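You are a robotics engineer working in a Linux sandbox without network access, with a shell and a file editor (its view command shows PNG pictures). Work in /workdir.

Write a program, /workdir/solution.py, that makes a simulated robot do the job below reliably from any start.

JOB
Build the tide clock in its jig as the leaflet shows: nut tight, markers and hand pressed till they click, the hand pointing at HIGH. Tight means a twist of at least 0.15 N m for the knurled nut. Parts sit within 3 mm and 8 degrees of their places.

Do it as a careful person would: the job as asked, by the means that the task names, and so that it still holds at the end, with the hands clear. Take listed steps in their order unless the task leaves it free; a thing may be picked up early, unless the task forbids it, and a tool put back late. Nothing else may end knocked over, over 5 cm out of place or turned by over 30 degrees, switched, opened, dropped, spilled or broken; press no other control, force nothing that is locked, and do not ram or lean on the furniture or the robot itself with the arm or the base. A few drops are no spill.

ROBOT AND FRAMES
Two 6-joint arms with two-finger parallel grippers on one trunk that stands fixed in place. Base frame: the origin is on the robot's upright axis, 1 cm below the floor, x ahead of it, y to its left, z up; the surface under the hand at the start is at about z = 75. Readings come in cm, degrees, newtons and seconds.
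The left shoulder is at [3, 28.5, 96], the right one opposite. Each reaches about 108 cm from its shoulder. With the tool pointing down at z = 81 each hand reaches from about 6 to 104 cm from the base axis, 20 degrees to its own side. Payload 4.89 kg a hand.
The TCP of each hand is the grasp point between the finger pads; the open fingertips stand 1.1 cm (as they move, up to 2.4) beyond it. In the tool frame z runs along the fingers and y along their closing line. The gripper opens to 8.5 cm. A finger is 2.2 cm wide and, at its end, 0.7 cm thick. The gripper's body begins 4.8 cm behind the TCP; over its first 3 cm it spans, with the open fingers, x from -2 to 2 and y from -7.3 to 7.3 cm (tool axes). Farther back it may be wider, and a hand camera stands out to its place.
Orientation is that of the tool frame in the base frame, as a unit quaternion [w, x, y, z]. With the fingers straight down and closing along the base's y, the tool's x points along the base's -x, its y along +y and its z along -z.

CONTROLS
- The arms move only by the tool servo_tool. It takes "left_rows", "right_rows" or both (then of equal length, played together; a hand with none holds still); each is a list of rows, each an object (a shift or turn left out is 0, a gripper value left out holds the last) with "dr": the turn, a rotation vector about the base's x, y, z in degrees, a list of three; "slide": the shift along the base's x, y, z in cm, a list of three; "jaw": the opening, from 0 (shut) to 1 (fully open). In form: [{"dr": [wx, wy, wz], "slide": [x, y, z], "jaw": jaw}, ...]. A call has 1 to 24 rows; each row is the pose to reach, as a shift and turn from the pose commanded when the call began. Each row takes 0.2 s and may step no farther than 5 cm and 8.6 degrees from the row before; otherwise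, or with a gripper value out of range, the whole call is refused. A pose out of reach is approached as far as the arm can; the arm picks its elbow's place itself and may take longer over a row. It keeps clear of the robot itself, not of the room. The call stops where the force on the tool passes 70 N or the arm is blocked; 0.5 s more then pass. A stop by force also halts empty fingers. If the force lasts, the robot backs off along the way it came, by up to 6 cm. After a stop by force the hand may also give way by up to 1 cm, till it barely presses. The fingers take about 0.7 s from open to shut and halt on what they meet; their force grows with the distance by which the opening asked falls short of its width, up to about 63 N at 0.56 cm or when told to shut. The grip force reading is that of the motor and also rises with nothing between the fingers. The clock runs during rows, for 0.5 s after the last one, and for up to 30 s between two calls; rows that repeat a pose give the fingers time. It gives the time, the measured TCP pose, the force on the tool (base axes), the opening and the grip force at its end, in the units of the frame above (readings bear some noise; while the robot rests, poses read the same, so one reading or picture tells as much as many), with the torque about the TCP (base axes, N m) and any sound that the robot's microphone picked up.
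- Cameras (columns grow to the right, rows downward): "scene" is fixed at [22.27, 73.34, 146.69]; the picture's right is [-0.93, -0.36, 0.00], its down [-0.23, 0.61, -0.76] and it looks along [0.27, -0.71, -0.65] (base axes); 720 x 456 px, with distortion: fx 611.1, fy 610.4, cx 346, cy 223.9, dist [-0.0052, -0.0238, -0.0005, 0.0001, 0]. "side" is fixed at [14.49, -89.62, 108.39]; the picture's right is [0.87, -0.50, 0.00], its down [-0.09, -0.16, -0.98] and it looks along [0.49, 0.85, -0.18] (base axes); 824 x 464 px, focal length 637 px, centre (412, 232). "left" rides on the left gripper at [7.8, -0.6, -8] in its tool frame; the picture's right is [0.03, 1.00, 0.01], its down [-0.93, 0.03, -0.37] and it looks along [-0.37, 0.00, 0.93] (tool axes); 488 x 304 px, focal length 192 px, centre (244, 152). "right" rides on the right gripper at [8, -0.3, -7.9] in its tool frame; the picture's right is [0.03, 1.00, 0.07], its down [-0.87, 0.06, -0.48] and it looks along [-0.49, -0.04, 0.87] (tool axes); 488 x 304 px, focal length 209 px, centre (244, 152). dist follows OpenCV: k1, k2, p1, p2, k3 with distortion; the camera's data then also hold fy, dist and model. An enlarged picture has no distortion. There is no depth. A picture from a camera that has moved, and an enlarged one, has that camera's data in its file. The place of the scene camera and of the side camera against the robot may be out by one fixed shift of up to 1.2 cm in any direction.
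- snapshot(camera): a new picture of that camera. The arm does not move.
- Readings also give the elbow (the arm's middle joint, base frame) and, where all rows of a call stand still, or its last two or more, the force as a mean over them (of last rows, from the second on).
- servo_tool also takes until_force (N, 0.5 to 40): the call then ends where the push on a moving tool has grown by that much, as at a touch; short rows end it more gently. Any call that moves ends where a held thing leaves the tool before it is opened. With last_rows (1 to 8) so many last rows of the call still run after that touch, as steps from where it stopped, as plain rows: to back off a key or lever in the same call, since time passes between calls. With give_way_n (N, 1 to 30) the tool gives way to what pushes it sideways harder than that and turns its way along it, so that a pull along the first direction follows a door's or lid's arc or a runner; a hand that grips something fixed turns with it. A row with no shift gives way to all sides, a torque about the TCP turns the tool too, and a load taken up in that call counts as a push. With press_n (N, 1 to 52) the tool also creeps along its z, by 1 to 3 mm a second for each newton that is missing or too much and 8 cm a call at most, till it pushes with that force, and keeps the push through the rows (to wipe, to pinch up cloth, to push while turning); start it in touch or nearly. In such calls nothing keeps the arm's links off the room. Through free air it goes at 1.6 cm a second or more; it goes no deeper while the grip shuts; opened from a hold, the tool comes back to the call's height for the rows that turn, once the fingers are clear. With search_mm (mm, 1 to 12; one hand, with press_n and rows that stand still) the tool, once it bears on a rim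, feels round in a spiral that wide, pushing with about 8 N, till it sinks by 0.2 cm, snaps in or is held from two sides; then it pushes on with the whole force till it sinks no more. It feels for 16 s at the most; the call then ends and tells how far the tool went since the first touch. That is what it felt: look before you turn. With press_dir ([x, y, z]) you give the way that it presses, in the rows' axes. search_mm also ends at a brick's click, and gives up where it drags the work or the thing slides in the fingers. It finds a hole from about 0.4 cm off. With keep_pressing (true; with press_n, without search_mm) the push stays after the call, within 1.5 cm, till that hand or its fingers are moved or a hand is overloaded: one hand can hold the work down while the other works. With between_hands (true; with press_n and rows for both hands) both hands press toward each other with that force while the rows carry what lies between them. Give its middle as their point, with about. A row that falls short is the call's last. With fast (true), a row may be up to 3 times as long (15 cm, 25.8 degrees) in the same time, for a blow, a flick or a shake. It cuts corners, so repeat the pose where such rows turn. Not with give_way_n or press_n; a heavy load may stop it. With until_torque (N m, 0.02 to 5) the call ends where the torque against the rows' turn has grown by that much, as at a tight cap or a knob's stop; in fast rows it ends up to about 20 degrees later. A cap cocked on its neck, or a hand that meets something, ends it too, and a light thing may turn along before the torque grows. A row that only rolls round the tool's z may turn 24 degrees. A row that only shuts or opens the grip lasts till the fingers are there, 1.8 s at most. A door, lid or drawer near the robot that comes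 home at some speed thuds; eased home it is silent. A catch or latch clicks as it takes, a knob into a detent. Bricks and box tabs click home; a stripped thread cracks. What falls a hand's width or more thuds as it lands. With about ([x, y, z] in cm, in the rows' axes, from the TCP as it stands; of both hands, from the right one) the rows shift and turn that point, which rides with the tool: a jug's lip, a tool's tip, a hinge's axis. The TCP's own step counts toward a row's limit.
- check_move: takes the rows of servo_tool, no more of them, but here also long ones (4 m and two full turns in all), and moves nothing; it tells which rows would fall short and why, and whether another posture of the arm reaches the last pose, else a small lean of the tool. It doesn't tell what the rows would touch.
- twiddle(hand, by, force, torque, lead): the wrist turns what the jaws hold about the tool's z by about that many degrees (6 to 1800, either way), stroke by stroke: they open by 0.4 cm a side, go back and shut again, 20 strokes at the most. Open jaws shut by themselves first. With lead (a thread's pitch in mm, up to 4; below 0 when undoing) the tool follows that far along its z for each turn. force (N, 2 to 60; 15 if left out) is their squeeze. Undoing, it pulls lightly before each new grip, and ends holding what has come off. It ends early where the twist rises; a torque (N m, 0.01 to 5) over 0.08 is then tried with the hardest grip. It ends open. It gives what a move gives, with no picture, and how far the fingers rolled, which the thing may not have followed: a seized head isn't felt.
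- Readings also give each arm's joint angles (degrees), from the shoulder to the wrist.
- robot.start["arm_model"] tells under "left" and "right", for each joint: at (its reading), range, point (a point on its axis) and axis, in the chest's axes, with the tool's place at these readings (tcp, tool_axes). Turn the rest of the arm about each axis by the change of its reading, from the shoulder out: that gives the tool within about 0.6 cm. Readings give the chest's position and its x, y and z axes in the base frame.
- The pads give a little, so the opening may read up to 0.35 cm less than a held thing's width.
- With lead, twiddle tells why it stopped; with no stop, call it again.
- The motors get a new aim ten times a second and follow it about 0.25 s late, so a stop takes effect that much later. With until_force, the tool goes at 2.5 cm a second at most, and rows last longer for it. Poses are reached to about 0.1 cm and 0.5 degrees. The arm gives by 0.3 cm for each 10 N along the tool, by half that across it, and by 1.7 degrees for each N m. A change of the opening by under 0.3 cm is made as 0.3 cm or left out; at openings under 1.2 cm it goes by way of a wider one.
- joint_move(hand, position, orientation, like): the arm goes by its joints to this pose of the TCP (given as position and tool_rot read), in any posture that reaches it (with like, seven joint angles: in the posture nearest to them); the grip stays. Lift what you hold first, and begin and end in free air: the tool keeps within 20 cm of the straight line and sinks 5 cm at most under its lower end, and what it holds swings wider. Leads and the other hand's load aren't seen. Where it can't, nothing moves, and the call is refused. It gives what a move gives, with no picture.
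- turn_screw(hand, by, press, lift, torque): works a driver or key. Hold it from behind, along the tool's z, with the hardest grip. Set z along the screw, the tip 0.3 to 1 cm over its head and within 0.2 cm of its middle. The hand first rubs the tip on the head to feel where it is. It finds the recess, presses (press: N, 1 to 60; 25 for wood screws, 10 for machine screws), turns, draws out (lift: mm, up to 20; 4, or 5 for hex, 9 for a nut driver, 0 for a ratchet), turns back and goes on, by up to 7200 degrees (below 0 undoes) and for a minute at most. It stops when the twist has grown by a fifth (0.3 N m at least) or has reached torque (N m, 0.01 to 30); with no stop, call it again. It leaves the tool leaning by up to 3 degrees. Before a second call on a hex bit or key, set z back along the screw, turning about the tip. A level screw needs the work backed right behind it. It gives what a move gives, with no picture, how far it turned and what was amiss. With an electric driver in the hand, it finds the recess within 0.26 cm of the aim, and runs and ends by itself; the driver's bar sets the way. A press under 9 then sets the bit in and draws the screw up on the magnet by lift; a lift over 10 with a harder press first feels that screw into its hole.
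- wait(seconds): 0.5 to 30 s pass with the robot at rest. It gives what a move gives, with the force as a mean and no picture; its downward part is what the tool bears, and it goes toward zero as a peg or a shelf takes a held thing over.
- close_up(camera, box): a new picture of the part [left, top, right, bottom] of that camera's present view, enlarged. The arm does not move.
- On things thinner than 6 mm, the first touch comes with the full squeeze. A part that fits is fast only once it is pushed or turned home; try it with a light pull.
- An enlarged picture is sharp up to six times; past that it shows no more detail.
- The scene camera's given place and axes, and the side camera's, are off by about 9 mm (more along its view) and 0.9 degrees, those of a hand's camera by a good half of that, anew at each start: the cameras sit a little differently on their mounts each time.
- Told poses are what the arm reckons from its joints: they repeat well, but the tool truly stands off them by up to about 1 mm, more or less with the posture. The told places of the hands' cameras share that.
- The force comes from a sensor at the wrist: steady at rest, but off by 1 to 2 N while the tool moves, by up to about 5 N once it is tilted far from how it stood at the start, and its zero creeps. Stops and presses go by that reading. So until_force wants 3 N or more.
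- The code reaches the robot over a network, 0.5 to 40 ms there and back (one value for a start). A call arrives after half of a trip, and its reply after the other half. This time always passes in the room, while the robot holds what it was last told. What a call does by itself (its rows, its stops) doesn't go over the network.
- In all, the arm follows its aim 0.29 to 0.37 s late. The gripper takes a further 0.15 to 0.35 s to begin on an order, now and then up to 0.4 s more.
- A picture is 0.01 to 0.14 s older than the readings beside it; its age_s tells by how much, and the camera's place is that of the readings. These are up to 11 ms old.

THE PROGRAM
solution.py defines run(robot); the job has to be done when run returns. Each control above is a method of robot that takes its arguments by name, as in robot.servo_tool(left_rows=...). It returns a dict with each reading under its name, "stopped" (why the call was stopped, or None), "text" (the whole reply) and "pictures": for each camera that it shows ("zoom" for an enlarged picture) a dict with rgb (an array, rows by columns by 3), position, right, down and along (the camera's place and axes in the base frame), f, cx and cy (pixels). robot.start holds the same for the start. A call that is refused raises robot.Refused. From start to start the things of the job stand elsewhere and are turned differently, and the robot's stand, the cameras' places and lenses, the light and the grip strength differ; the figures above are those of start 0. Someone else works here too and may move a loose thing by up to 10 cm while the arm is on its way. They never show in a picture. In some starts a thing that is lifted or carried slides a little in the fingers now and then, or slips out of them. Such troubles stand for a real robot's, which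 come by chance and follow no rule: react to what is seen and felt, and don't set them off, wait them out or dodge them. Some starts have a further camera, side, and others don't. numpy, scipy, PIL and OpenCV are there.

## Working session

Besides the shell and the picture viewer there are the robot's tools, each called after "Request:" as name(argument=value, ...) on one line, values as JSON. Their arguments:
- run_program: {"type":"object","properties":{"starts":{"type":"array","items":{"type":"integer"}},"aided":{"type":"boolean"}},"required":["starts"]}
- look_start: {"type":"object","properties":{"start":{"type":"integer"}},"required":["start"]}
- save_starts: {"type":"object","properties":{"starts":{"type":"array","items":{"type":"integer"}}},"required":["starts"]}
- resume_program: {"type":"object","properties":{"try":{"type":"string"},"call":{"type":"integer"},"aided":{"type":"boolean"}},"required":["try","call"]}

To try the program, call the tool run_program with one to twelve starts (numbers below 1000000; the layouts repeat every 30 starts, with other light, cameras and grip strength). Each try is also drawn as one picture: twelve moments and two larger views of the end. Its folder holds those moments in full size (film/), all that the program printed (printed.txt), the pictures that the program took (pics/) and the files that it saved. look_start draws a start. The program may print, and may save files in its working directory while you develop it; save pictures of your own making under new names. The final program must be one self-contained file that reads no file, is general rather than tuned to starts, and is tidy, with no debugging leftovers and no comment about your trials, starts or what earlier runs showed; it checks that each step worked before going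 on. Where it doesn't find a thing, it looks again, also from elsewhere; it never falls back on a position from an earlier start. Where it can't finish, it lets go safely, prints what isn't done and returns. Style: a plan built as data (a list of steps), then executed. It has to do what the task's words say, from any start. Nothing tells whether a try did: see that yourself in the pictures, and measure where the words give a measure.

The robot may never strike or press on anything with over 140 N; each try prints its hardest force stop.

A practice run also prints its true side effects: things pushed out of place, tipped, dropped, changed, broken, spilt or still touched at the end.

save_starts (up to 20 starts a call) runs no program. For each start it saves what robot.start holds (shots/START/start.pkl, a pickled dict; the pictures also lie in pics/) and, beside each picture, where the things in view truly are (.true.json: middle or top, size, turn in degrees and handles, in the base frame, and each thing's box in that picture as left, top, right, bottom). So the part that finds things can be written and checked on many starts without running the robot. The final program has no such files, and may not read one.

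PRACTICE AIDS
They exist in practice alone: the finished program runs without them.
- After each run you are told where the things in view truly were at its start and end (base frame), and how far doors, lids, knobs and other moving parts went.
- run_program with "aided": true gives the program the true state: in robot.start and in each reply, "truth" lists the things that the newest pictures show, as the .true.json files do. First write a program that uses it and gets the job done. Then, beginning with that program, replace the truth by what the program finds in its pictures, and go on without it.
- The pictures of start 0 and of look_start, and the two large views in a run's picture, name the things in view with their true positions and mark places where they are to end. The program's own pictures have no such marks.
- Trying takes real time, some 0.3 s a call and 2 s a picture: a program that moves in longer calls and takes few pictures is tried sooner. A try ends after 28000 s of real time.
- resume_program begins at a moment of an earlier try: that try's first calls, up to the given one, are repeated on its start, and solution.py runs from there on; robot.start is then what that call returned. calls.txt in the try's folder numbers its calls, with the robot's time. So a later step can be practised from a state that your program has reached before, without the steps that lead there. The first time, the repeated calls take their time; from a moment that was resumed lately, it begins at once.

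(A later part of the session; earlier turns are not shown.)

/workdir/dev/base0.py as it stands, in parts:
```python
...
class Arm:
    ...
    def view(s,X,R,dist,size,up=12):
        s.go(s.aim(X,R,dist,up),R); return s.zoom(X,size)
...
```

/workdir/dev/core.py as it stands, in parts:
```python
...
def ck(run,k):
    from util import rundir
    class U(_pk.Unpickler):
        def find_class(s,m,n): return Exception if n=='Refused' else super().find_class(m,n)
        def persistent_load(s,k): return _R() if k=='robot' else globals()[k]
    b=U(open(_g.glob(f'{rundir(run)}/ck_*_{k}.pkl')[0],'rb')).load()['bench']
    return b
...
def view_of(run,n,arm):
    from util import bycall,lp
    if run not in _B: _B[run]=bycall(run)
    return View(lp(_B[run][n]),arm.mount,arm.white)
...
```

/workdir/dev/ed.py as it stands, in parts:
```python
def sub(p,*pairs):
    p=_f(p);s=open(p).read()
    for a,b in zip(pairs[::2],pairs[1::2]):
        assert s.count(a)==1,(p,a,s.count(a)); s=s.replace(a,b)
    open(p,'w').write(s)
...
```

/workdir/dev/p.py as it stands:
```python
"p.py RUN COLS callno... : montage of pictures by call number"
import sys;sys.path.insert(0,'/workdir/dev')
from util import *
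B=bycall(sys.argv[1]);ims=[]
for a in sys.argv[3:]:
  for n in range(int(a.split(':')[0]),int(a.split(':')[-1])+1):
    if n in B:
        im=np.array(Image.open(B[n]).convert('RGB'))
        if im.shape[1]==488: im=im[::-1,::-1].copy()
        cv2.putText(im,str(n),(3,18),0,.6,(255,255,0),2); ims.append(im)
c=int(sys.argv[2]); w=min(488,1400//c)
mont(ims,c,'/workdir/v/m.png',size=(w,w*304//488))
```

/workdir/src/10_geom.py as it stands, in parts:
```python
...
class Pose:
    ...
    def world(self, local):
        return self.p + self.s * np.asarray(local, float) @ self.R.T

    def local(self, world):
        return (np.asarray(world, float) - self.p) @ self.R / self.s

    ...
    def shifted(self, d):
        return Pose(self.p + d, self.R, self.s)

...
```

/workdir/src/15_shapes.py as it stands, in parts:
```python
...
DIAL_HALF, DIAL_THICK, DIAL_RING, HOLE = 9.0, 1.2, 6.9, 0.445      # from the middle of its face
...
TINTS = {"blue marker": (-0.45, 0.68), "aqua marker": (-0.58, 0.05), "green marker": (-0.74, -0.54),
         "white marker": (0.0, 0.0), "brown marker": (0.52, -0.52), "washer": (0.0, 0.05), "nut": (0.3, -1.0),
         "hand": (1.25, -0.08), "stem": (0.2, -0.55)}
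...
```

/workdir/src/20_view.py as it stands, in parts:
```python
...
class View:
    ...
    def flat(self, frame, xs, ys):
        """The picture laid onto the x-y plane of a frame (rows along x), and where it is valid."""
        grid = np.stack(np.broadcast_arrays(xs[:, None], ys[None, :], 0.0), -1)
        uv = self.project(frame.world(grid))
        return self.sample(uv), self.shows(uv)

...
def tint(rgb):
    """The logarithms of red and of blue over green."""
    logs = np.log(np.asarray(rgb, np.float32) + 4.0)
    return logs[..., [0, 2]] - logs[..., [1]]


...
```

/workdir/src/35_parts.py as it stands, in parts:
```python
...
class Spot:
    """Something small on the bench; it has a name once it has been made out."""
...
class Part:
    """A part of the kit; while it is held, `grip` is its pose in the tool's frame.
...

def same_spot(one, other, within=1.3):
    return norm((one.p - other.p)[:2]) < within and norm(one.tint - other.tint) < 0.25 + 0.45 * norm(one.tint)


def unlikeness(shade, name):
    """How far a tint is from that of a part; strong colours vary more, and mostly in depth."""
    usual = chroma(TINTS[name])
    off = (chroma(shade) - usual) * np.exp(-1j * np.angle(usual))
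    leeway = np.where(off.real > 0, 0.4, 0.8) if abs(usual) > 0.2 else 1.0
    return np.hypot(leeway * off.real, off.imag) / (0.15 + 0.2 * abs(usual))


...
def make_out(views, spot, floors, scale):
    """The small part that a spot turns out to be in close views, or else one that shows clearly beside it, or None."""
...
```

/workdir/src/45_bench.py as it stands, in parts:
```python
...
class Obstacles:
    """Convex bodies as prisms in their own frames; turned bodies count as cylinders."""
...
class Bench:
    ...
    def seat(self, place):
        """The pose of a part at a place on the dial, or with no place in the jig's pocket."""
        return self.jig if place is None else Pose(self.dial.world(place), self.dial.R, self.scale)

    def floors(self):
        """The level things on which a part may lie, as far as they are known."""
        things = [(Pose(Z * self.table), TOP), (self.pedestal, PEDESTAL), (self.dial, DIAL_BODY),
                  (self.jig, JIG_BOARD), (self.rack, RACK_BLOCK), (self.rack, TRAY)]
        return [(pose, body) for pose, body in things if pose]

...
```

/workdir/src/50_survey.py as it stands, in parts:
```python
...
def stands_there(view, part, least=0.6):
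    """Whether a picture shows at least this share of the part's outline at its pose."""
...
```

```bash
cd /workdir && python dev/p.py 062_start76 3 433:444 526:545; cat dev/core.py; cat src/20_view.py | sed -n 1,140p
```

```text
import glob as _g
for _f in sorted(_g.glob('/workdir/src/*.py')): exec(compile(open(_f).read(),_f,'exec'))
np.set_printoptions(precision=3,suppress=True,linewidth=170)
def top(views,F,xr,yr,res,grid=1,gain=1.3):
    xs=np.arange(xr[1],xr[0],-res);ys=np.arange(yr[1],yr[0],-res)
    M=np.zeros((len(xs),len(ys),3),np.float32)
    for v in views:
        im,ok=v.flat(F,xs,ys);M[ok]=im[ok]
    M=np.clip(M*gain,0,255).astype(np.uint8)
    if grid:
      for x in np.arange(np.ceil(xr[0]/grid)*grid,xr[1],grid):
        r=int(round((xr[1]-x)/res))
        cv2.putText(M,f'{x:g}',(0,r+4),0,.35,(255,0,255),1)
        for y in np.arange(np.ceil(yr[0]/grid)*grid,yr[1],grid):
            c=int(round((yr[1]-y)/res));M[max(r-1,0):r+1,max(c-1,0):c+1]=(255,0,255)
            cv2.putText(M,f'{y:g}',(c-6,10),0,.35,(255,0,255),1)
    return M
Pose.__repr__=lambda s:f"<{s.p.round(2)} yaw{s.yaw:.1f} tilt{s.tilt:.1f} s{s.s:.4f}>"
def note(*a): print(*[f'{x:.3f}' if isinstance(x,(float,np.floating)) else x for x in a])
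import pickle as _pk
class _R:
    def check_move(s,**k): return {'text':'every row is in reach'}
def ck(run,k):
    from util import rundir
    class U(_pk.Unpickler):
        def find_class(s,m,n): return Exception if n=='Refused' else super().find_class(m,n)
        def persistent_load(s,k): return _R() if k=='robot' else globals()[k]
    b=U(open(_g.glob(f'{rundir(run)}/ck_*_{k}.pkl')[0],'rb')).load()['bench']
    return b
_B={}
def view_of(run,n,arm):
    from util import bycall,lp
    if run not in _B: _B[run]=bycall(run)
    return View(lp(_B[run][n]),arm.mount,arm.white)
def _rep(s):
    if 20<s.tilt<160: return f"<{s.p.round(2)} axis{heading(s.axis):.1f} tilt{s.tilt:.1f}>"
    return f"<{s.p.round(2)} yaw{s.yaw:.1f} tilt{s.tilt:.1f}>"
Pose.__repr__=_rep
def fake(b,**poses):
    st=b.rig.state=b.rig.state or {}
    for a in b.rig.arms:
        if a.side in poses: a.aim=poses[a.side]
        x,y,z,w=Rotation.from_matrix(a.aim.R).as_quat()
        st.update({a.side+'_tool_rot':[w,x,y,z],a.side+'_position':a.aim.p,a.side+'_width':8.5,a.side+'_force':[0,0,0]})
def hand_of(run,n,arm):
    return view_of(run,n,arm).told.holder(arm.bracket)
# ---------------------------------------------------------------- pictures


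class View:
    """A picture with its camera; `mount` corrects its told place and axes, `white` is its tint of grey."""

    def __init__(self, picture, mount=None, white=0.0):
        self.rgb = np.asarray(picture["rgb"], np.float32)
        self.told = Pose(picture["position"], Rotation.from_matrix(
            np.array([picture["right"], picture["down"], picture["along"]]).T).as_matrix())
        self.f = float(picture["f"])
        self.centre = np.array([picture["cx"], picture["cy"]], float) - 0.5
        self.size = np.array(self.rgb.shape[1::-1])
        self.mount, self.white = np.zeros(6) if mount is None else mount, white
        self.hidden = np.zeros(self.rgb.shape[:2], np.uint8)
        self.smooth = cv2.GaussianBlur(self.rgb, (0, 0), 0.8)

    @property
    def camera(self):
        return self.told.carrying(Pose(self.mount[:3], turn(self.mount[3:])))

    def hues(self):
        """The picture with its colours stressed over its shading."""
        logs = np.log(self.smooth + 10.0)
        return 80.0 * (logs - 0.5 * logs.mean(-1, keepdims=True))

    def darkness(self):
        return -self.smooth.mean(-1)

    def reduced(self, factor):
        """The same view with fewer pixels."""
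        size = self.size // factor
        rgb, hidden = (cv2.resize(image[:size[1] * factor, :size[0] * factor], size, interpolation=cv2.INTER_AREA)
                       for image in (self.rgb, self.hidden))
        cx, cy = (self.centre + 0.5) / factor
        view = View(dict(zip(("right", "down", "along"), self.told.R.T), position=self.told.p,
                         rgb=rgb, f=self.f / factor, cx=cx, cy=cy), self.mount, self.white)
        view.hidden = hidden
        return view

    def project(self, points):
        c = self.camera.local(points)
        return self.centre + self.f * c[..., :2] / np.maximum(c[..., 2:], 0.5)

    def rays(self, uv):
        d = (np.asarray(uv, float) - self.centre) / self.f
        return unit(np.concatenate([d, np.ones_like(d[..., :1])], -1) @ self.camera.R.T)

    def on_plane(self, uv, point, normal=Z):
        eye, rays = self.camera.p, self.rays(uv)
        return eye + rays * (np.dot(point - eye, normal) / (rays @ normal))[..., None]

    def pixels_per_cm(self, point):
        return self.f / max(self.camera.local(point)[2], 1.0)

    def hide(self, points, margin=2):
        """Marks what the convex body with these corners covers."""
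        hull = cv2.convexHull(np.clip(self.project(points), -2e4, 2e4).round().astype(np.int32))
        cv2.fillConvexPoly(self.hidden, hull, 1)
        cv2.polylines(self.hidden, [hull], True, 1, 2 * margin + 1)

    def shows(self, uv):
        inside = ((uv > 1) & (uv < self.size - 2)).all(-1)
        ij = np.clip(np.nan_to_num(uv), 0, self.size - 1).round().astype(int)
        return inside & (self.hidden[ij[..., 1], ij[..., 0]] == 0)

    def sample(self, uv, image=None):
        image = self.smooth if image is None else image
        grid = np.asarray(uv, np.float32).reshape(-1, uv.shape[-2], 2)
        out = cv2.remap(image, grid, None, cv2.INTER_LINEAR, borderMode=cv2.BORDER_REPLICATE)
        return out.reshape(uv.shape[:-1] + image.shape[2:])

    def flat(self, frame, xs, ys):
        """The picture laid onto the x-y plane of a frame (rows along x), and where it is valid."""
        grid = np.stack(np.broadcast_arrays(xs[:, None], ys[None, :], 0.0), -1)
        uv = self.project(frame.world(grid))
        return self.sample(uv), self.shows(uv)

    def edges(self, uv, normals, reach, image=None):
        """The distance along each normal to the strongest colour edge, and its strength.

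        With a one-channel image, only a fall of its value along the normal counts.
        """
        steps = np.arange(-reach - 2, reach + 2.1, 0.5)
        line = uv[:, None] + steps[None, :, None] * normals[:, None]
        along = (normals[:, ::-1] * [1, -1])[:, None]
        values = sum(self.sample(line + k * along, image) for k in (-1.5, 0, 1.5)) / 3
        fall = contrast(values[:, :-4] - values[:, 4:])
        steps = steps[2:-2]
        best = (fall * np.exp(-0.4 * (steps / reach) ** 2))[:, 1:-1].argmax(1) + 1
        rows = np.arange(len(uv))
        before, peak, after = (fall[rows, best + k] for k in (-1, 0, 1))
        shift = np.clip(0.25 * (after - before) / np.maximum(2 * peak - before - after, 1e-6), -0.5, 0.5)
        offset = steps[best] + shift
        found = self.shows(uv + offset[:, None] * normals) & (np.abs(offset) <= reach)
        return offset, np.maximum(peak, 0) * found


def path_edge(view, pose, corners, spacing=5.0, closed=True):
    """Points along a line of a thing, with the picture's normals.

    For a loop that runs anticlockwise as the camera sees it, they point outward.
    """
    a = np.asarray(corners, float)
    b = np.roll(a, -1, 0)
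    if not closed:
        a, b = a[:-1], b[:-1]
    run = view.project(pose.world(b)) - view.project(pose.world(a))
    length = np.r_[0, np.cumsum(norm(run, axis=1))]
    count = int(np.clip(length[-1] / spacing, 12 if closed else 3, 240))
    at = (np.arange(count) + 0.5) * length[-1] / count
    k = np.clip(np.searchsorted(length, at) - 1, 0, len(a) - 1)
    share = ((at - length[k]) / np.maximum(length[k + 1] - length[k], 1e-9))[:, None]
    return a[k] + share * (b[k] - a[k]), unit(run[k][:, ::-1] * [-1, 1])


def hull_of(view, pose, body):
    """The corners of a convex body that make up its outline in the picture."""
    uv = view.project(pose.world(body)).astype(np.float32)
    return body[cv2.convexHull(uv, clockwise=True, returnPoints=False)[:, 0]]


def depth_in(view, pose, body, uv):
    """How many pixels inside the outline of a convex body these pixels lie."""
    a = view.project(pose.world(hull_of(view, pose, body)))
    normals = unit((np.roll(a, -1, 0) - a)[:, ::-1] * [-1, 1])
    return ((a * normals).sum(1) - uv @ normals.T).min(-1)


def silhouette(view, pose, bodies, spacing=4.0):
    """The outer outline of several convex bodies, as a list of edges."""
    edges = []
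    for body in bodies:
        local, normals = path_edge(view, pose, hull_of(view, pose, body), spacing)
        uv = view.project(pose.world(local))
        keep = np.ones(len(uv), bool)
        for other in bodies:
            if other is not body:
```

View /workdir/v/m.png

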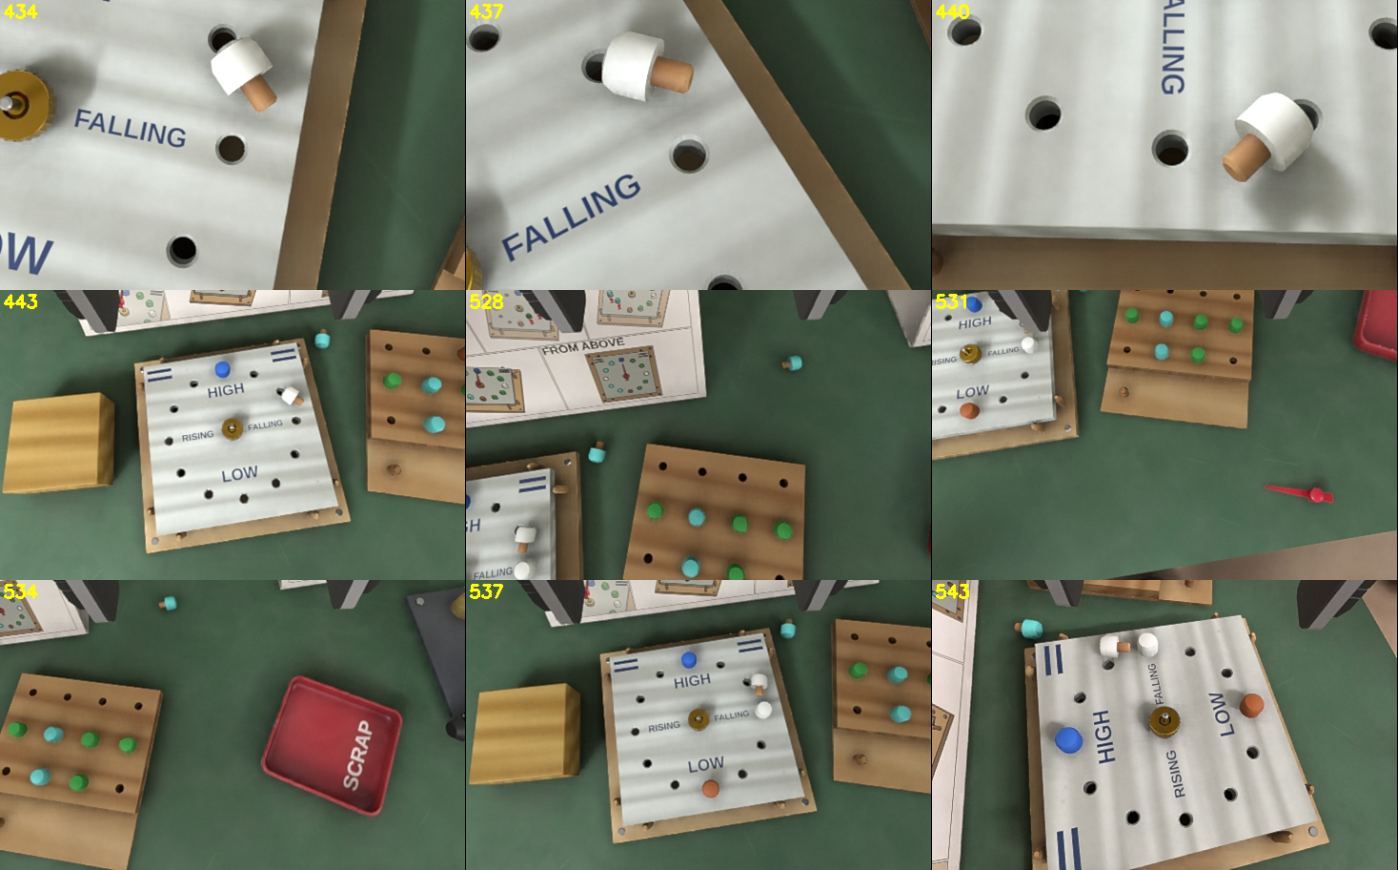

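```bash
cd /workdir && grep -l "DROPPED" runs/*/log.txt > /tmp/stress.txt; for f in runs/*/log.txt; do grep -q "$f" /tmp/stress.txt && continue; grep -H -E "left the|leaves the|slipped|no longer h|has left" $f | head -3; done | cut -c1-230 | tail -50; grep -n "TINTS" -A4 src/15_shapes.py | head -20; sed -n 140,261p src/20_view.py
```

```text
runs/019_start32/log.txt:#363   . t636.8   R[45.38 -0.96 77.87] F[-0.7 -0.6  0.7] T[ 0.07 -0.12 -0.07] w0.0 g0.0 {'stopped': 'stopped in row 3 (right hand): the held thing left the tool'}
runs/020_start32/log.txt:#64   . t69.7   L[32.35 30.45 83.56] F[ 0.1 -0.8  0.8] T[ 0.12 -0.01 -0.04] w5.34 g0.2 {'stopped': 'stopped in row 5 (left hand): the held thing left the tool'}
runs/025_start56/log.txt:#203   . t271.1   R[ 53.37 -14.33  79.26] F[ 0.  -0.7 -0.4] T[ 0.11 -0.01  0.  ] w1.83 g0.8 {'stopped': 'stopped in row 7 (right hand): the held thing left the tool'}
runs/031_start64/log.txt:#284   . t400.1   R[ 57.86 -15.97  77.43] F[-0.3  0.1 -0.1] T[-0.04 -0.03 -0.01] w1.48 g0.0 {'stopped': 'stopped in row 4 (right hand): the held thing left the tool'}
runs/031_start64/log.txt:#301   . t421.5   R[ 57.68 -16.03  77.48] F[-0.6 -0.3 -0.3] T[ 0.03 -0.07 -0.01] w0.0 g0.0 {'stopped': 'stopped in row 4 (right hand): the held thing left the tool'}
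runs/031_start64/log.txt:#318   . t447.5   R[ 57.66 -15.57  77.06] F[-0.9  0.5  1.7] T[-0.02 -0.13  0.03] w1.78 g0.1 {'stopped': 'stopped in row 1 (right hand): the held thing left the tool'}
runs/032_start64/log.txt:#320 !!  . t451.3   R[ 57.71 -15.99  77.13] F[0.1 0.7 0.2] T[-0.12  0.01 -0.02] w2.0 g1.3 {'stopped': 'stopped in row 16 (right hand): the held thing left the tool', 'stops so far': '1, the hardest at 70 N
runs/032_start64/log.txt:#336 !!  . t473.9   R[ 57.76 -15.93  76.89] F[0.3 0.5 0.1] T[-0.03  0.05  0.01] w1.66 g0.1 {'stopped': 'stopped in row 15 (right hand): the held thing left the tool', 'stops so far': '1, the hardest at 70 
runs/032_start64/log.txt:#352 !!  . t494.2   R[ 56.94 -15.42  77.17] F[-2.2 -1.3 -0.4] T[ 0.05 -0.21  0.2 ] w2.04 g0.4 {'stopped': 'stopped in row 7 (right hand): the held thing left the tool', 'stops so far': '1, the hardest at 7
runs/039_start84/log.txt:#65   . t69.9   L[37.72 20.59 84.23] F[0.  0.4 0. ] T[-0.07  0.01  0.  ] w4.92 g0.1 {'stopped': 'stopped in row 5 (left hand): the held thing left the tool'}
runs/052_start108/log.txt:#63   . t67.3   L[44.56 28.96 78.9 ] F[ 0.   0.5 -0.3] T[-0.06  0.01  0.  ] w5.08 g0.4 {'stopped': 'stopped in row 6 (left hand): the held thing left the tool'}
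runs/052_start152/log.txt:#63   . t67.6   L[29.53 33.57 79.65] F[ 0.4 -0.5  0.3] T[ 0.06  0.06 -0.02] w5.44 g0.1 {'stopped': 'stopped in row 8 (left hand): the held thing left the tool'}
runs/055_start128/log.txt:#201   . t255.1   R[ 46.67 -27.35  79.68] F[-0.6  0.4 -1.6] T[-0.06 -0.08 -0.01] w1.87 g1.2 {'stopped': 'stopped in row 8 (right hand): the held thing left the tool'}
runs/060_start128/log.txt:#618   . t985.3   R[ 36.8  -15.63  76.18] F[-0.3 -0.4 -1. ] T[ 0.07 -0.03  0.  ] w2.38 g1.4 {'stopped': 'stopped in row 2 (right hand): the held thing left the tool'}
runs/060_start88/log.txt:#242   . t315.0   R[46.39 11.62 82.9 ] F[ 0.1 -0.1 -0.1] T[ 0.04 -0.01  0.  ] w1.68 g0.1 {'stopped': 'stopped in row 6 (right hand): the held thing left the tool'}
runs/060_start88/log.txt:#589   . t1083.5   R[59.05  5.3  76.73] F[ 1.6 -1.2  0.9] T[ 0.08  0.08 -0.04] w1.84 g0.2 {'stopped': 'stopped in row 1 (right hand): the held thing left the tool'}
runs/060_start88/log.txt:#592   . t1088.2   R[59.11  5.36 76.85] F[ 1.  -0.7 -0.5] T[ 0.07  0.1  -0.04] w1.0 g0.0 {'stopped': 'stopped in row 1 (right hand): the held thing left the tool'}
runs/060_start95/log.txt:#206   . t258.4   L[ 37.49 -15.78  85.8 ] F[-0.4  0.1  0.3] T[-0.02 -0.06 -0.03] w1.8 g0.1 {'stopped': 'stopped in row 5 (left hand): the held thing left the tool'}
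67:TINTS = {"blue marker": (-0.45, 0.68), "aqua marker": (-0.58, 0.05), "green marker": (-0.74, -0.54),
68-         "white marker": (0.0, 0.0), "brown marker": (0.52, -0.52), "washer": (0.0, 0.05), "nut": (0.3, -1.0),
69-         "hand": (1.25, -0.08), "stem": (0.2, -0.55)}
70-CASE_TINT = (0.04, 0.03)
71-
            if other is not body:
                keep &= depth_in(view, pose, other, uv) < -1.5
        edges.append((local[keep], normals[keep]))
    return edges


def settle(residual, spread, start=None, rounds=4):
    """Robust least squares; `spread` is each unknown's prior deviation (0: fixed)."""
    spread = np.asarray(spread, float)
    free = np.flatnonzero(spread)
    x = np.zeros(len(spread)) if start is None else start.copy()
    for _ in range(rounds):
        r = residual(x)
        J = np.stack([(residual(x + 1e-4 * np.eye(len(x))[i]) - r) * 1e4 for i in free], 1)
        w = 1 / (1 + r ** 2) ** 1.5
        prior = 1 / spread[free] ** 2
        x[free] -= np.linalg.solve(J.T @ (J * w[:, None]) + np.diag(prior), J.T @ (w * r) + prior * x[free])
    return x


def fit(views, pose, outline, spread, reaches=(8, 4, 2, 2), layer="smooth", is_round=False):
    """Draws a thing's outline onto the edges in the pictures.

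    `spread` bounds the seven changes of Pose.nudged; a round thing is not spun about its
    axis. Returns the pose and the share of the visible outline that lies on an edge.
    """
    def nudged(d):
        return pose.nudged(np.r_[d[:3], d[3:6] - is_round * pose.axis * (pose.axis @ d[3:6]), d[6]])

    x, share = np.zeros(7), 0.0
    for reach in reaches:
        now, matches, total = nudged(x), [], 0
        for view in views:
            local, normals = (np.vstack(part) for part in zip(*outline(view, now)))
            uv = view.project(now.world(local))
            seen = view.shows(uv)
            if not seen.any():
                continue
            local, normals, uv = local[seen], normals[seen], uv[seen]
            offset, strength = view.edges(uv, normals, reach, getattr(view, layer))
            ok = strength > 4.5
            total += len(ok)
            matches.append((view, local[ok], normals[ok], (uv + offset[:, None] * normals)[ok]))
        if sum(len(m[1]) for m in matches) < 8:
            return now, 0.0

        def misses(d, matches=matches):
            moved = nudged(d)
            return np.concatenate([((v.project(moved.world(local)) - to) * n).sum(1) for v, local, n, to in matches])

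        tolerance = max(1.0, reach / 2)
        x = settle(lambda d: misses(d) / tolerance, spread, x, 3)
        share = (np.abs(misses(x)) < max(1.2, 0.04 * views[0].pixels_per_cm(pose.p))).sum() / total
    return nudged(x), share


def snap(view, pose, outline, reach, layer="smooth"):
    """Slides a thing level, by up to `reach` cm, to where its outline meets the most edges."""
    local, normals = (np.vstack(part) for part in zip(*outline(view, pose)))
    uv = view.project(pose.world(local))
    keep = np.flatnonzero(view.shows(uv))
    if len(keep) < 8:
        return pose, 0.0
    keep = keep[::1 + len(keep) // 160]
    best, pixels = np.zeros(2), reach * view.pixels_per_cm(pose.p)
    stride = max(1.0, pixels / 20)
    for span, step in ((pixels, stride), (stride, 0.75)):
        steps = np.arange(-(span // step), span // step + 1) * step
        shifts = best + box(steps, steps, (0,))[:, :2]
        score = edginess(view, uv[keep] + shifts[:, None], normals[keep] * max(1.0, 0.7 * step), layer)
        best = shifts[score.argmax()]
    return Pose(view.on_plane(view.project(pose.p) + best, pose.p), pose.R, pose.s), score.max()


def edginess(view, uv, across, layer):
    """How strongly the colour changes across each row of outline pixels."""
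    image = getattr(view, layer)
    return np.sqrt(np.clip(contrast(view.sample(uv - across, image) - view.sample(uv + across, image)), 0, 60)).mean(1)


def evidence(views, pose, outline, layer):
    """How well the whole outline is borne out by the pictures."""
    scores = []
    for view in views:
        local, normals = (np.vstack(part) for part in zip(*outline(view, pose)))
        uv = view.project(pose.world(local))
        seen = view.shows(uv)
        scores.append(edginess(view, uv[None, seen], 1.2 * normals[seen], layer)[0] if seen.any() else 0.0)
    return np.mean(scores)


def meeting_point(views, points):
    """Where the lines from the cameras through these points come closest."""
    rays = [unit(point - view.camera.p) for view, point in zip(views, points)]
    across = [1.001 * np.eye(3) - np.outer(ray, ray) for ray in rays]
    return np.linalg.solve(sum(across), sum(a @ point for a, point in zip(across, points)))


def contrast(fall):
    """The strength of colour differences; one-channel differences keep their sign."""
    if fall.ndim < 3:
        return fall
    grey = fall.mean(-1, keepdims=True)
    return np.sqrt(grey[..., 0] ** 2 + 3 * ((fall - grey) ** 2).sum(-1))


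def tint(rgb):
    """The logarithms of red and of blue over green."""
    logs = np.log(np.asarray(rgb, np.float32) + 4.0)
    return logs[..., [0, 2]] - logs[..., [1]]


def chroma(shade):
    """A tint as a complex number: its angle is the hue, its length the depth of the colour."""
    rgb = np.insert(np.exp(shade), 1, 1.0, axis=-1)
    return rgb @ np.exp(2j * np.pi * np.arange(3) / 3) / rgb.max(-1)


def square(half, z=0.0):
    return np.array([[-half, -half, z], [half, -half, z], [half, half, z], [-half, half, z]])
```

```bash
cd /workdir/dev && cp -r ../src ../src_bak062 && cat ed.py && cat > /tmp/e1.py <<'EOF'
from ed import sub
sub(35,'''def same_spot(one, other, within=1.3):''','''def stems_on(view, dial):
    """The markers that lie on the dial, told by their stems, for a white head does not stand out there."""
    level, steps = dial.shifted(0.7 * Z), np.arange(0.9 - DIAL_HALF, DIAL_HALF - 0.9, 0.05)
    image, valid = view.flat(level, steps, steps)
    tan = valid & (unlikeness(tint(image) - view.white, "stem") < 1.0) & (image.mean(-1) > 0.3 * np.median(image))
    labels, count = ndimage.label(ndimage.distance_transform_edt(tan) > 4)
    middles = ndimage.center_of_mass(tan, labels, range(1, count + 1))
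    return [Spot(level.world([*(steps[0] + 0.05 * np.array(middle)), 0]), np.array(TINTS["stem"]), 0.5)
            for middle in middles]


def same_spot(one, other, within=1.3):''')
EOF
PYTHONPATH=. python /tmp/e1.py; ls ../runs/062_start76 | head -30; cat > /tmp/t1.py <<'EOF'
from core import *
run='062_start76'
b=ck(run,8)
print([p.name for p in b.parts])
for n,arm in ((443,b.right),(528,b.right),(531,b.right),(537,b.right),(543,b.left)):
    v=view_of(run,n,arm)
    print(n,[ (b.dial.local(s.p).round(1)) for s in stems_on(v,b.dial)])
v=[view_of(run,n,b.right) for n in (437,440)]
s=min(stems_on(view_of(run,443,b.right),b.dial),key=lambda s:norm(s.p-[64,4,79]))
print(s.p)
p=make_out(v,s,Obstacles(b.floors()),b.scale);print(p and (p.name,p.pose))
run='062_start93'
b=ck(run,3)
v=view_of(run,189,b.right)
for h in (0,0.3,0.6,0.85,1.0):
    print(h,stands_there(v,Part('washer',b.seat(Z*h))))
for n in (166,169):
  v=view_of(run,n,b.right)
  for h in (0,0.3,0.6,0.85,1.0):
    print(n,h,stands_there(v,Part('washer',b.seat(Z*h))))
EOF
PYTHONPATH=. python /tmp/t1.py
```

```text
def sub(p,*pairs):
    p=_f(p);s=open(p).read()
    for a,b in zip(pairs[::2],pairs[1::2]):
        assert s.count(a)==1,(p,a,s.count(a)); s=s.replace(a,b)
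    open(p,'w').write(s)
def cut(p,a,b,new=''):
    p=_f(p);s=open(p).read();i=s.index(a);j=s.index(b,i+1) if b else len(s);open(p,'w').write(s[:i]+new+s[j:])
def _f(p):
    import glob
    return glob.glob(f'/workdir/src/{p}*')[0] if isinstance(p,int) or p[0].isdigit() else '/workdir/'+p
calls.txt
ck_124_2.pkl
ck_1417_9.pkl
ck_1501_10.pkl
ck_1527_11.pkl
ck_1553_12.pkl
ck_1579_13.pkl
ck_1606_14.pkl
ck_1632_15.pkl
ck_164_3.pkl
ck_1683_16.pkl
ck_1732_17.pkl
ck_1827_18.pkl
ck_1831_19.pkl
ck_193_4.pkl
ck_387_5.pkl
ck_414_6.pkl
ck_47_0.pkl
ck_499_7.pkl
ck_525_8.pkl
ck_80_1.pkl
film
film.png
log.txt
pics
printed.txt
solution.pyTraceback (most recent call last):
  File "/tmp/t1.py", line 1, in <module>
    from core import *
  File "/workdir/dev/core.py", line 2, in <module>
    for _f in sorted(_g.glob('/workdir/src/*.py')): exec(compile(open(_f).read(),_f,'exec'))
                                                    ~~~~^^^^^^^^^^^^^^^^^^^^^^^^^^^^^^^^^^^^
  File "/workdir/src/00_head.py", line 7, in <module>
    import cv2
ModuleNotFoundError: No module named 'cv2'
```

```bash
cd /workdir/dev && echo $PYTHONPATH; cp /tmp/t1.py t1.py && python t1.py
```

```text
['movement', 'washer', 'nut', 'blue marker', 'white marker', 'brown marker']
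443 [array([-0. , -0. ,  0.7]), array([ 1.8, -7.5,  0.7])]
528 [array([ 1.6, -6.8,  0.7])]
531 [array([-7.1,  0. ,  0.7]), array([-0.3, -0. ,  0.7])]
537 [array([-7. ,  0. ,  0.7]), array([-0.1, -0. ,  0.7]), array([ 1.8, -6.9,  0.7])]
543 [array([-6.9,  0.1,  0.7]), array([0.1, 0.1, 0.7]), array([ 1.8, -6.9,  0.7])]
[64.541  3.865 78.823]
made out marker <[64.81  4.28 78.86] axis51.9 tilt90.0> 0.881 [ 0.207 -0.213]
('white marker', <[64.81  4.28 78.86] axis51.9 tilt90.0>)
stands washer [ 0.023 -0.085  0.   ] 0.435
0 False
stands washer [ 0.031 -0.077  0.   ] 0.495
0.3 False
stands washer [ 0.038 -0.07   0.   ] 0.527
0.6 False
stands washer [ 0.042 -0.068  0.   ] 0.487
0.85 False
stands washer [ 0.045 -0.063  0.   ] 0.465
1.0 False
stands washer [ 0.05  -0.015  0.   ] 0.229
166 0 False
stands washer [-0.052 -0.024  0.   ] 0.206
166 0.3 False
stands washer [-0.031 -0.039  0.   ] 0.204
166 0.6 False
stands washer [-0.044 -0.028  0.   ] 0.256
166 0.85 False
stands washer [ 0.016 -0.015  0.   ] 0.152
166 1.0 False
stands washer [ 0.011 -0.048  0.   ] 0.204
169 0 False
stands washer [-0.003 -0.068  0.   ] 0.248
169 0.3 False
stands washer [-0.008 -0.063  0.   ] 0.250
169 0.6 False
stands washer [-0.012 -0.056  0.   ] 0.239
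169 0.85 False
stands washer [-0.015 -0.048  0.   ] 0.246
169 1.0 False
```

```bash
cd /workdir/dev && cat res.sh build.sh; ls; cat resume.py 2>/dev/null | head -60; cat full.py; sed -n 180,192p ../runs/062_start93/calls.txt | cut -c1-150
```

```text
#!/bin/bash
# res.sh RUNDIR K [STOP] [extra dev files]: build a program that resumes at step K
cd /workdir; f=$(ls runs/$1/ck_*_$2.pkl | tail -1); dev/build.sh trace full "${@:4}" >/dev/null
echo "_BLOB='$(base64 -w0 $f)'" >> solution.py; echo "_STOP=${3:-99}" >> solution.py; echo $f
#!/bin/bash
# build.sh [dev files...]: all of src, then the dev files
cd /workdir; cat src/*.py > solution.py
for f in "$@"; do cat dev/$f.py >> solution.py; done
python -m py_compile solution.py && wc -l solution.py
a2.py
base0.py
build.sh
core.py
e1.py
e10.py
e2.py
e3.py
e4.py
e40.py
e41.py
e42.py
e43.py
e5.py
e6.py
e7.py
e8.py
e9.py
ed.py
ends.py
final.py
full.py
g1.py
g10.py
g11.py
g12.py
g13.py
g2.py
g3.py
g4.py
g5.py
g6.py
g7.py
g8.py
g9.py
h1.py
h2.py
h3.py
h4.py
h5.py
h6.py
h7.py
held.pkl
held_fits.pkl
i1.py
i10.py
i11.py
i2.py
i3.py
i4.py
i5.py
i6.py
i7.py
i8.py
i9.py
j1.py
j2.py
j3.py
j4.py
j5.py
j6.py
jam.py
k1.py
k10.py
k11.py
k12.py
k13.py
k14.py
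k2.py
k3.py
k4.py
k5.py
k6.py
k7.py
k8.py
k9.py
l.sh
leafs.py
m.py
m004.pkl
mk.py
mo.py
mo_b0.pkl
mo_b1.pkl
mo_new.pkl
mo_old.pkl
mont.py
mv.py
n1.py
n2.py
n3.py
p.py
pz.py
q1.py
q2.py
q3.py
regauges.pkl
res.sh
rg.py
solution_044.py
solution_049.py
solution_054.py
stress.py
stressl.py
stressm.py
stressu.py
t1.py
trace.py
truths.py
util.py
x1.py
x2.py
x3.py
x5.py
_BLOB=None
def run(robot):
    robot=_Proxy(robot);k0=0
    try:
        if _BLOB:
            import base64;d=restore(robot,base64.b64decode(_BLOB));b,steps,k0=d['bench'],d['steps'],d.get('k',0)
        else:
            b=Bench(robot);steps=persist(b,Step('stock',take_stock));note(steps)
        for k,step in enumerate(assembly(steps)):
            if k<k0: continue
            if k>=globals().get('_STOP',99): break
            checkpoint(b,str(k),steps=steps,k=k);note('STEP',step[0])
            persist(b,step)
        else: print('DONE');note('DONE')
    except Exception: note(_tb.format_exc()); print(_tb.format_exc()[-100:])
    stand_down(b)
180 219.3 s servo_tool
181 220.5 s servo_tool
182 221.9 s servo_tool
183 223.0 s servo_tool
184 224.2 s servo_tool
185 225.4 s servo_tool
186 227.3 s servo_tool
187 227.4 s check_move
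188 228.8 s servo_tool
189 228.8 s close_up
190 228.9 s check_move
191 231.0 s servo_tool
192 231.0 s close_up
```

```bash
cd /workdir && cat src/65_dial.py; cat dev/trace.py
```

```text
# ---------------------------------------------------------------- carrying the dial between both hands

SPREAD = 7.0                                # the fingers' opening along the dial's edge
SQUEEZE = 11.0                              # newtons
SAFE_OVERHANG = 2.2                         # how far the dial may be slid on its block
DIAL_ENTRY = SPINDLE_TOP - CASE_HEIGHT
# How far a hand leans outward and along the edge, and how high over the dial's underside its fingers' corners bear.
STANCES = ((12, 0, -0.25), (4, 0, -0.25), (12, 7, -0.1), (12, -7, -0.1), (25, 0, 0.35), (10, 0, 0.8), (40, 0, 0.4),
           (0, 10, 0.4), (0, -10, 0.4), (-4, 0, 0.85))


def edge_grip(scale, side, facing, lean, sway, level):
    """The dial's pose in the frame of a hand that bears on one edge, its camera facing in (1) or out (-1)."""
    R = turn(Y * lean) @ turn(X * sway) @ tool(90 - 90 * facing)
    corners = box((0.75 * facing,), (-SPREAD / 2, SPREAD / 2), (fingertip(SPREAD) - 0.35,)) @ R.T
    corner = corners[corners[:, 2].argmax()] * [1, 0, 1]
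    hand = Pose(np.array([scale * DIAL_HALF + 0.35, 0, level - scale * DIAL_THICK]) - corner, R)
    return hand.holding(Pose(np.zeros(3), turn(-Z * side), scale))


def inward(grip):
    """The direction from a hand to the dial's middle, in the tool's frame."""
    return unit(grip.p - grip.axis * (grip.p @ grip.axis))


def apart(grips, gap):
    return {arm: grip.shifted(gap * inward(grip)) for arm, grip in grips.items()}


def dial_ways(bench, start, goal):
    """The corners of the dial's way over the spindle, turning either way round."""
    top = max(start.p[2] + 2.0, goal.p[2] + 2.0, bench.jig.world(Z * (SPINDLE_TOP + DIAL_THICK))[2] + 1.8)
    angle = wrap(goal.yaw - start.yaw)
    for whole in (angle, angle - 360 * np.sign(angle))[:1 + (abs(angle) > 150)]:
        yield tuple(Pose(np.r_[start.towards(goal, t).p[:2], top], turn(Z * (start.yaw + t * whole)), start.s)
                    for t in (0, 0.5, 1))


def dial_plans(bench, start, goal, limit):
    """Grips for both hands with the way on which they can carry the dial, the surest first.

    The line between the hands turns by no more than `limit` degrees from straight across.
    """
    obstacles, plans = bench.obstacles(DIAL_BODY), []
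    for way, side in itertools.product(dial_ways(bench, start, goal), (0, 90, 180, 270)):
        stations, options = glide(start, (start,) + way + (goal,), 4.0), {}
        crossing = max(abs(wrap(station.yaw + side - 90)) for station in stations)
        corners = np.vstack([station.world(DIAL_BODY) for station in glide(way[0], way, 4.0)])
        if crossing > limit or obstacles.distance(corners).min() < 0.5:
            continue
        for arm in bench.rig.arms:
            options[arm] = []
            for (rank, stance), facing in itertools.product(enumerate(STANCES), (1, -1)):
                grip = edge_grip(start.s, side + 90 - 90 * arm.sign, facing, *stance)
                first, last = (end.holder(grip.shifted(gap * inward(grip))) for end, gap in ((start, 1.2), (goal, 0.4)))
                poses = [first.shifted(4 * Z), first] + [station.holder(grip) for station in stations] + [last]
                if (all(map(arm.reaches, poses)) and np.abs(np.diff([arm.roll(pose) for pose in poses])).max() < 90
                        and all(obstacles.room(arm, pose, SPREAD) > 0.1 for pose in poses)):
                    options[arm].append((rank, grip, poses))
        for left, right in itertools.product(*options.values()):
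            plans.append((left[0] + right[0] + (crossing / 60) ** 2, way, left, right))
    for _, way, left, right in sorted(plans, key=lambda plan: plan[0]):
        if all(bench.rig.can_follow({arm: thinned(arm.path(arm.aim, poses[0]), 6) + thinned(poses[phase::3], 18)
                                     for arm, (_, _, poses) in zip(bench.rig.arms, (left, right))})
               for phase in range(3)):
            note("dial plan", _, left[0], right[0], left[2][0], right[2][0])
            yield {bench.left: left[1], bench.right: right[1]}, way


def next_dial_move(bench, seat):
    """Grips, way, goal and height of first touch for the dial's next move, if both hands can get at it.

    That is to its seat, or first a turn on the spot where the arms would cross too far. Where the dial's block
    leaves the fingers no room, they let it slide down the last bit of the spindle.
    """
    dial = bench.dial
    angle = wrap(seat.yaw - dial.yaw)
    for to_seat, on_the_spot, short in ((110, 55, 0), (140, 100, 0), (180, 180, 0), (180, 0, 1.2)):
        turns = [(dial.spun(step * np.sign(angle)), on_the_spot, 0.5) for step in np.arange(abs(angle), 15, -10)]
        for goal, limit, entry in [(seat.shifted(short * Z), to_seat, DIAL_ENTRY - short)] + turns:
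            for grips, way in dial_plans(bench, dial, goal, limit):
                return grips, way, goal, entry
    return None


def coax_dial(bench):
    """Slides the dial a little over its block with the left hand, to bring it into the right one's reach."""
    arm, dial, obstacles = bench.left, bench.dial, bench.obstacles(DIAL_BODY)
    for side in sorted((0, 90, 180, 270), key=lambda side: dial.spun(side).local(bench.right.shoulder)[0])[:2]:
        outward = dial.spun(side).R[:, 0]
        goal = dial.shifted(-2 * outward)
        poses = [dial.holder(edge_grip(dial.s, side, facing, lean, 0, 0.3)).shifted(1.2 * outward)
                 for lean in (0, -8, -16) for facing in (1, -1)]
        poses = [pose for pose in poses if obstacles.crowding(arm, pose, SPREAD) < np.inf]
        if poses and np.abs((goal.p - bench.pedestal.p) @ bench.jig.R).max() < SAFE_OVERHANG:
            if not arm.go(bench.hover(arm, poses, 4.0, SPREAD), stride=0.4, until_force=5):
                raise Setback("the fingers met something beside the dial")
            arm.go(*(arm.aim.shifted(-depth * outward) for depth in (3.2, 2.2)), stride=0.25)
            arm.shift(4 * Z, stride=0.8)
            bench.dial = goal
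            return
    raise Setback("the hands cannot both get at the dial")


def squeezing_force(grips, unloaded):
    return np.mean([(unloaded[arm] - arm.pose.R.T @ arm.force) @ inward(grip) for arm, grip in grips.items()])


def squeeze(rig, grips, dial, unloaded):
    """Moves the hands together or apart till they hold the dial firmly; returns the new grips."""
    for _ in range(12):
        force = squeezing_force(grips, unloaded)
        note("squeeze", force)
        if abs(force - SQUEEZE) < 2.5:
            return grips
        grips = apart(grips, np.clip((force - SQUEEZE) / 35, -0.2, 0.2))
        rig.play({arm: [dial.holder(grip)] * 2 for arm, grip in grips.items()})
    raise Setback("the dial is not between the hands")


def dial_in_view(arm, expected):
    """The dial's pose as the camera of a hand at its edge sees it."""
    pose, share = fit([arm.picture()], expected, face_outline, (0.3, 0.3, 0.1, 1, 1, 2, 0), (8, 4, 2, 2))
    note("dial in view", pose.p - expected.p, turn_between(expected.R, pose.R), share)
    if share < 0.5:
        raise Setback("the dial is not where it should be")
    return pose


def flank_dial(bench, grips):
    """Lowers the hands on either side of the dial."""
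    wide = {arm: bench.dial.holder(grip) for arm, grip in apart(grips, 1.2).items()}
    for arm, pose in wide.items():
        bench.travel(arm, pose.shifted(4 * Z), SPREAD)
    if norm(dial_in_view(bench.left, bench.dial).p - bench.dial.p) > 0.4:
        raise Setback("the dial has been moved")
    if not bench.rig.play({arm: glide(arm.aim, (pose,), 0.4) for arm, pose in wide.items()}, until_force=5):
        raise Setback("the fingers met something beside the dial")


def move_dial(bench, grips, way, goal, entry):
    """Takes the dial between both hands and sets it down at the goal, or else back where it was."""
    rig, start, passed = bench.rig, bench.dial, []
    flank_dial(bench, grips)
    unloaded = {arm: arm.pose.R.T @ arm.force for arm in grips}
    bench.left.dial = bench.right.dial = None
    try:
        rig.play({arm: glide(arm.aim, (start.holder(grip),), 0.25) for arm, grip in grips.items()})
        grips = squeeze(rig, grips, start, unloaded)
        for corner in way:
            carry(rig, grips, corner, stride=0.8)
            passed.append(corner)
            grips = squeeze(rig, grips, corner, unloaded)
        seen = dial_in_view(bench.left, way[-1])
        grips = {arm: arm.aim.holding(seen) for arm in grips}
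        if not feel_in(rig, grips, goal, entry, 0.4, -0.3):
            raise Setback("the dial did not go into its place")
        bench.dial = goal
    except Setback:
        if passed and squeezing_force(grips, unloaded) > SQUEEZE / 3:
            carry(rig, grips, *passed[::-1], stride=0.8)
            feel_in(rig, grips, start, 0.5, np.inf, -0.3)
        raise
    finally:
        aside = {arm: arm.aim.shifted(-0.85 * arm.aim.R @ inward(grip)) for arm, grip in grips.items()}
        rig.play({arm: glide(arm.aim, (pose, pose.shifted(6 * Z)), 0.5) for arm, pose in aside.items()})



# ---- dev tracing
import pickle as _pk, io as _io, time as _time, traceback as _tb
np.set_printoptions(precision=2,suppress=True,linewidth=250)
_LOG=open('log.txt','w'); NCALL=[0]; VERB=[True]; _T=[0.0]
def note(*a):
    print(f'#{NCALL[0]}',*[f'{x:.3f}' if isinstance(x,(float,np.floating)) else x for x in a],file=_LOG,flush=True)
def where(e): return ' '.join(f.name for f in _tb.extract_tb(e.__traceback__)[1:])
class _Proxy:
    def __init__(s,r): s._r=r; s.start=r.start; s.Refused=r.Refused
    def __getattr__(s,n):
        f=getattr(s._r,n)
        def g(**k):
            dt=_time.process_time()-_T[0]
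            if dt>4: note('  . cpu',dt)
            NCALL[0]+=1
            try: r=f(**k)
            finally: _T[0]=_time.process_time()
            if n in('snapshot','close_up'): note('  . pic',k.get('camera'))
            if n=='check_move' and 'every row is in reach' not in r['text']: note('  . check',r['text'][:200].replace('\n',' '))
            return r
        return g
_call=Rig.call
def _tcall(self,control,**kw):
    r=_call(self,control,**kw)
    extra={k:v for k,v in r.items() if not k.startswith(('left_','right_','chest','left j','right j')) and k not in('text','pictures','truth','time_s') and v is not None}
    if extra.get('stopped'): extra={k:v for k,v in extra.items() if not k.startswith('stopped ')};extra['stopped']=extra['stopped'].replace('the force on the tool changed by as much as was asked','FORCE').split('; the commanded')[0]
    o={k:v for k,v in kw.items() if not k.endswith('_rows')}
    s=f"  . t{r['time_s']} {control if control!='servo_tool' else ''} {o or ''}"
    for a in self.arms:
        if a.side+'_rows' in kw or kw.get('hand')==a.side: s+=f" {a.side[0].upper()}{a.pose.p} F{a.force} T{a.torque} w{a.opening} g{r[a.side+'_grasp_force']}"
    if any(k not in('stopped','heard') for k in extra) and control=='servo_tool': s='!!'+s
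    note(s,extra or '')
    return r
Rig.call=_tcall
Arm.torque=property(lambda s:np.array(s.rig.state[s.side+"_ft_torque"],float))
Pose.__repr__=lambda s:f"<{s.p} "+(f"axis{heading(s.axis):.0f}" if 12<s.tilt<168 else f"yaw{s.yaw:.1f}")+f" tilt{s.tilt:.1f}>"
class _P(_pk.Pickler):
    def persistent_id(s,o):
        if isinstance(o,_Proxy): return 'robot'
        if isinstance(o,type) and globals().get(o.__name__) is o and o.__module__==Pose.__module__: return o.__name__
def checkpoint(bench,tag,**more):
    st=bench.rig.state; bench.rig.state=None
    with open(f'ck_{NCALL[0]}_{tag}.pkl','wb') as f: _P(f,protocol=1).dump(dict(bench=bench,n=NCALL[0],**more))
    bench.rig.state=st; note('CHECKPOINT',tag)
def restore(robot,blob):
    class U(_pk.Unpickler):
        def persistent_load(s,k): return robot if k=='robot' else globals()[k]
    d=U(_io.BytesIO(blob)).load(); d['bench'].rig.state=robot.start; NCALL[0]=d['n']
    return d
Part.seat=Part.clicks=None
```

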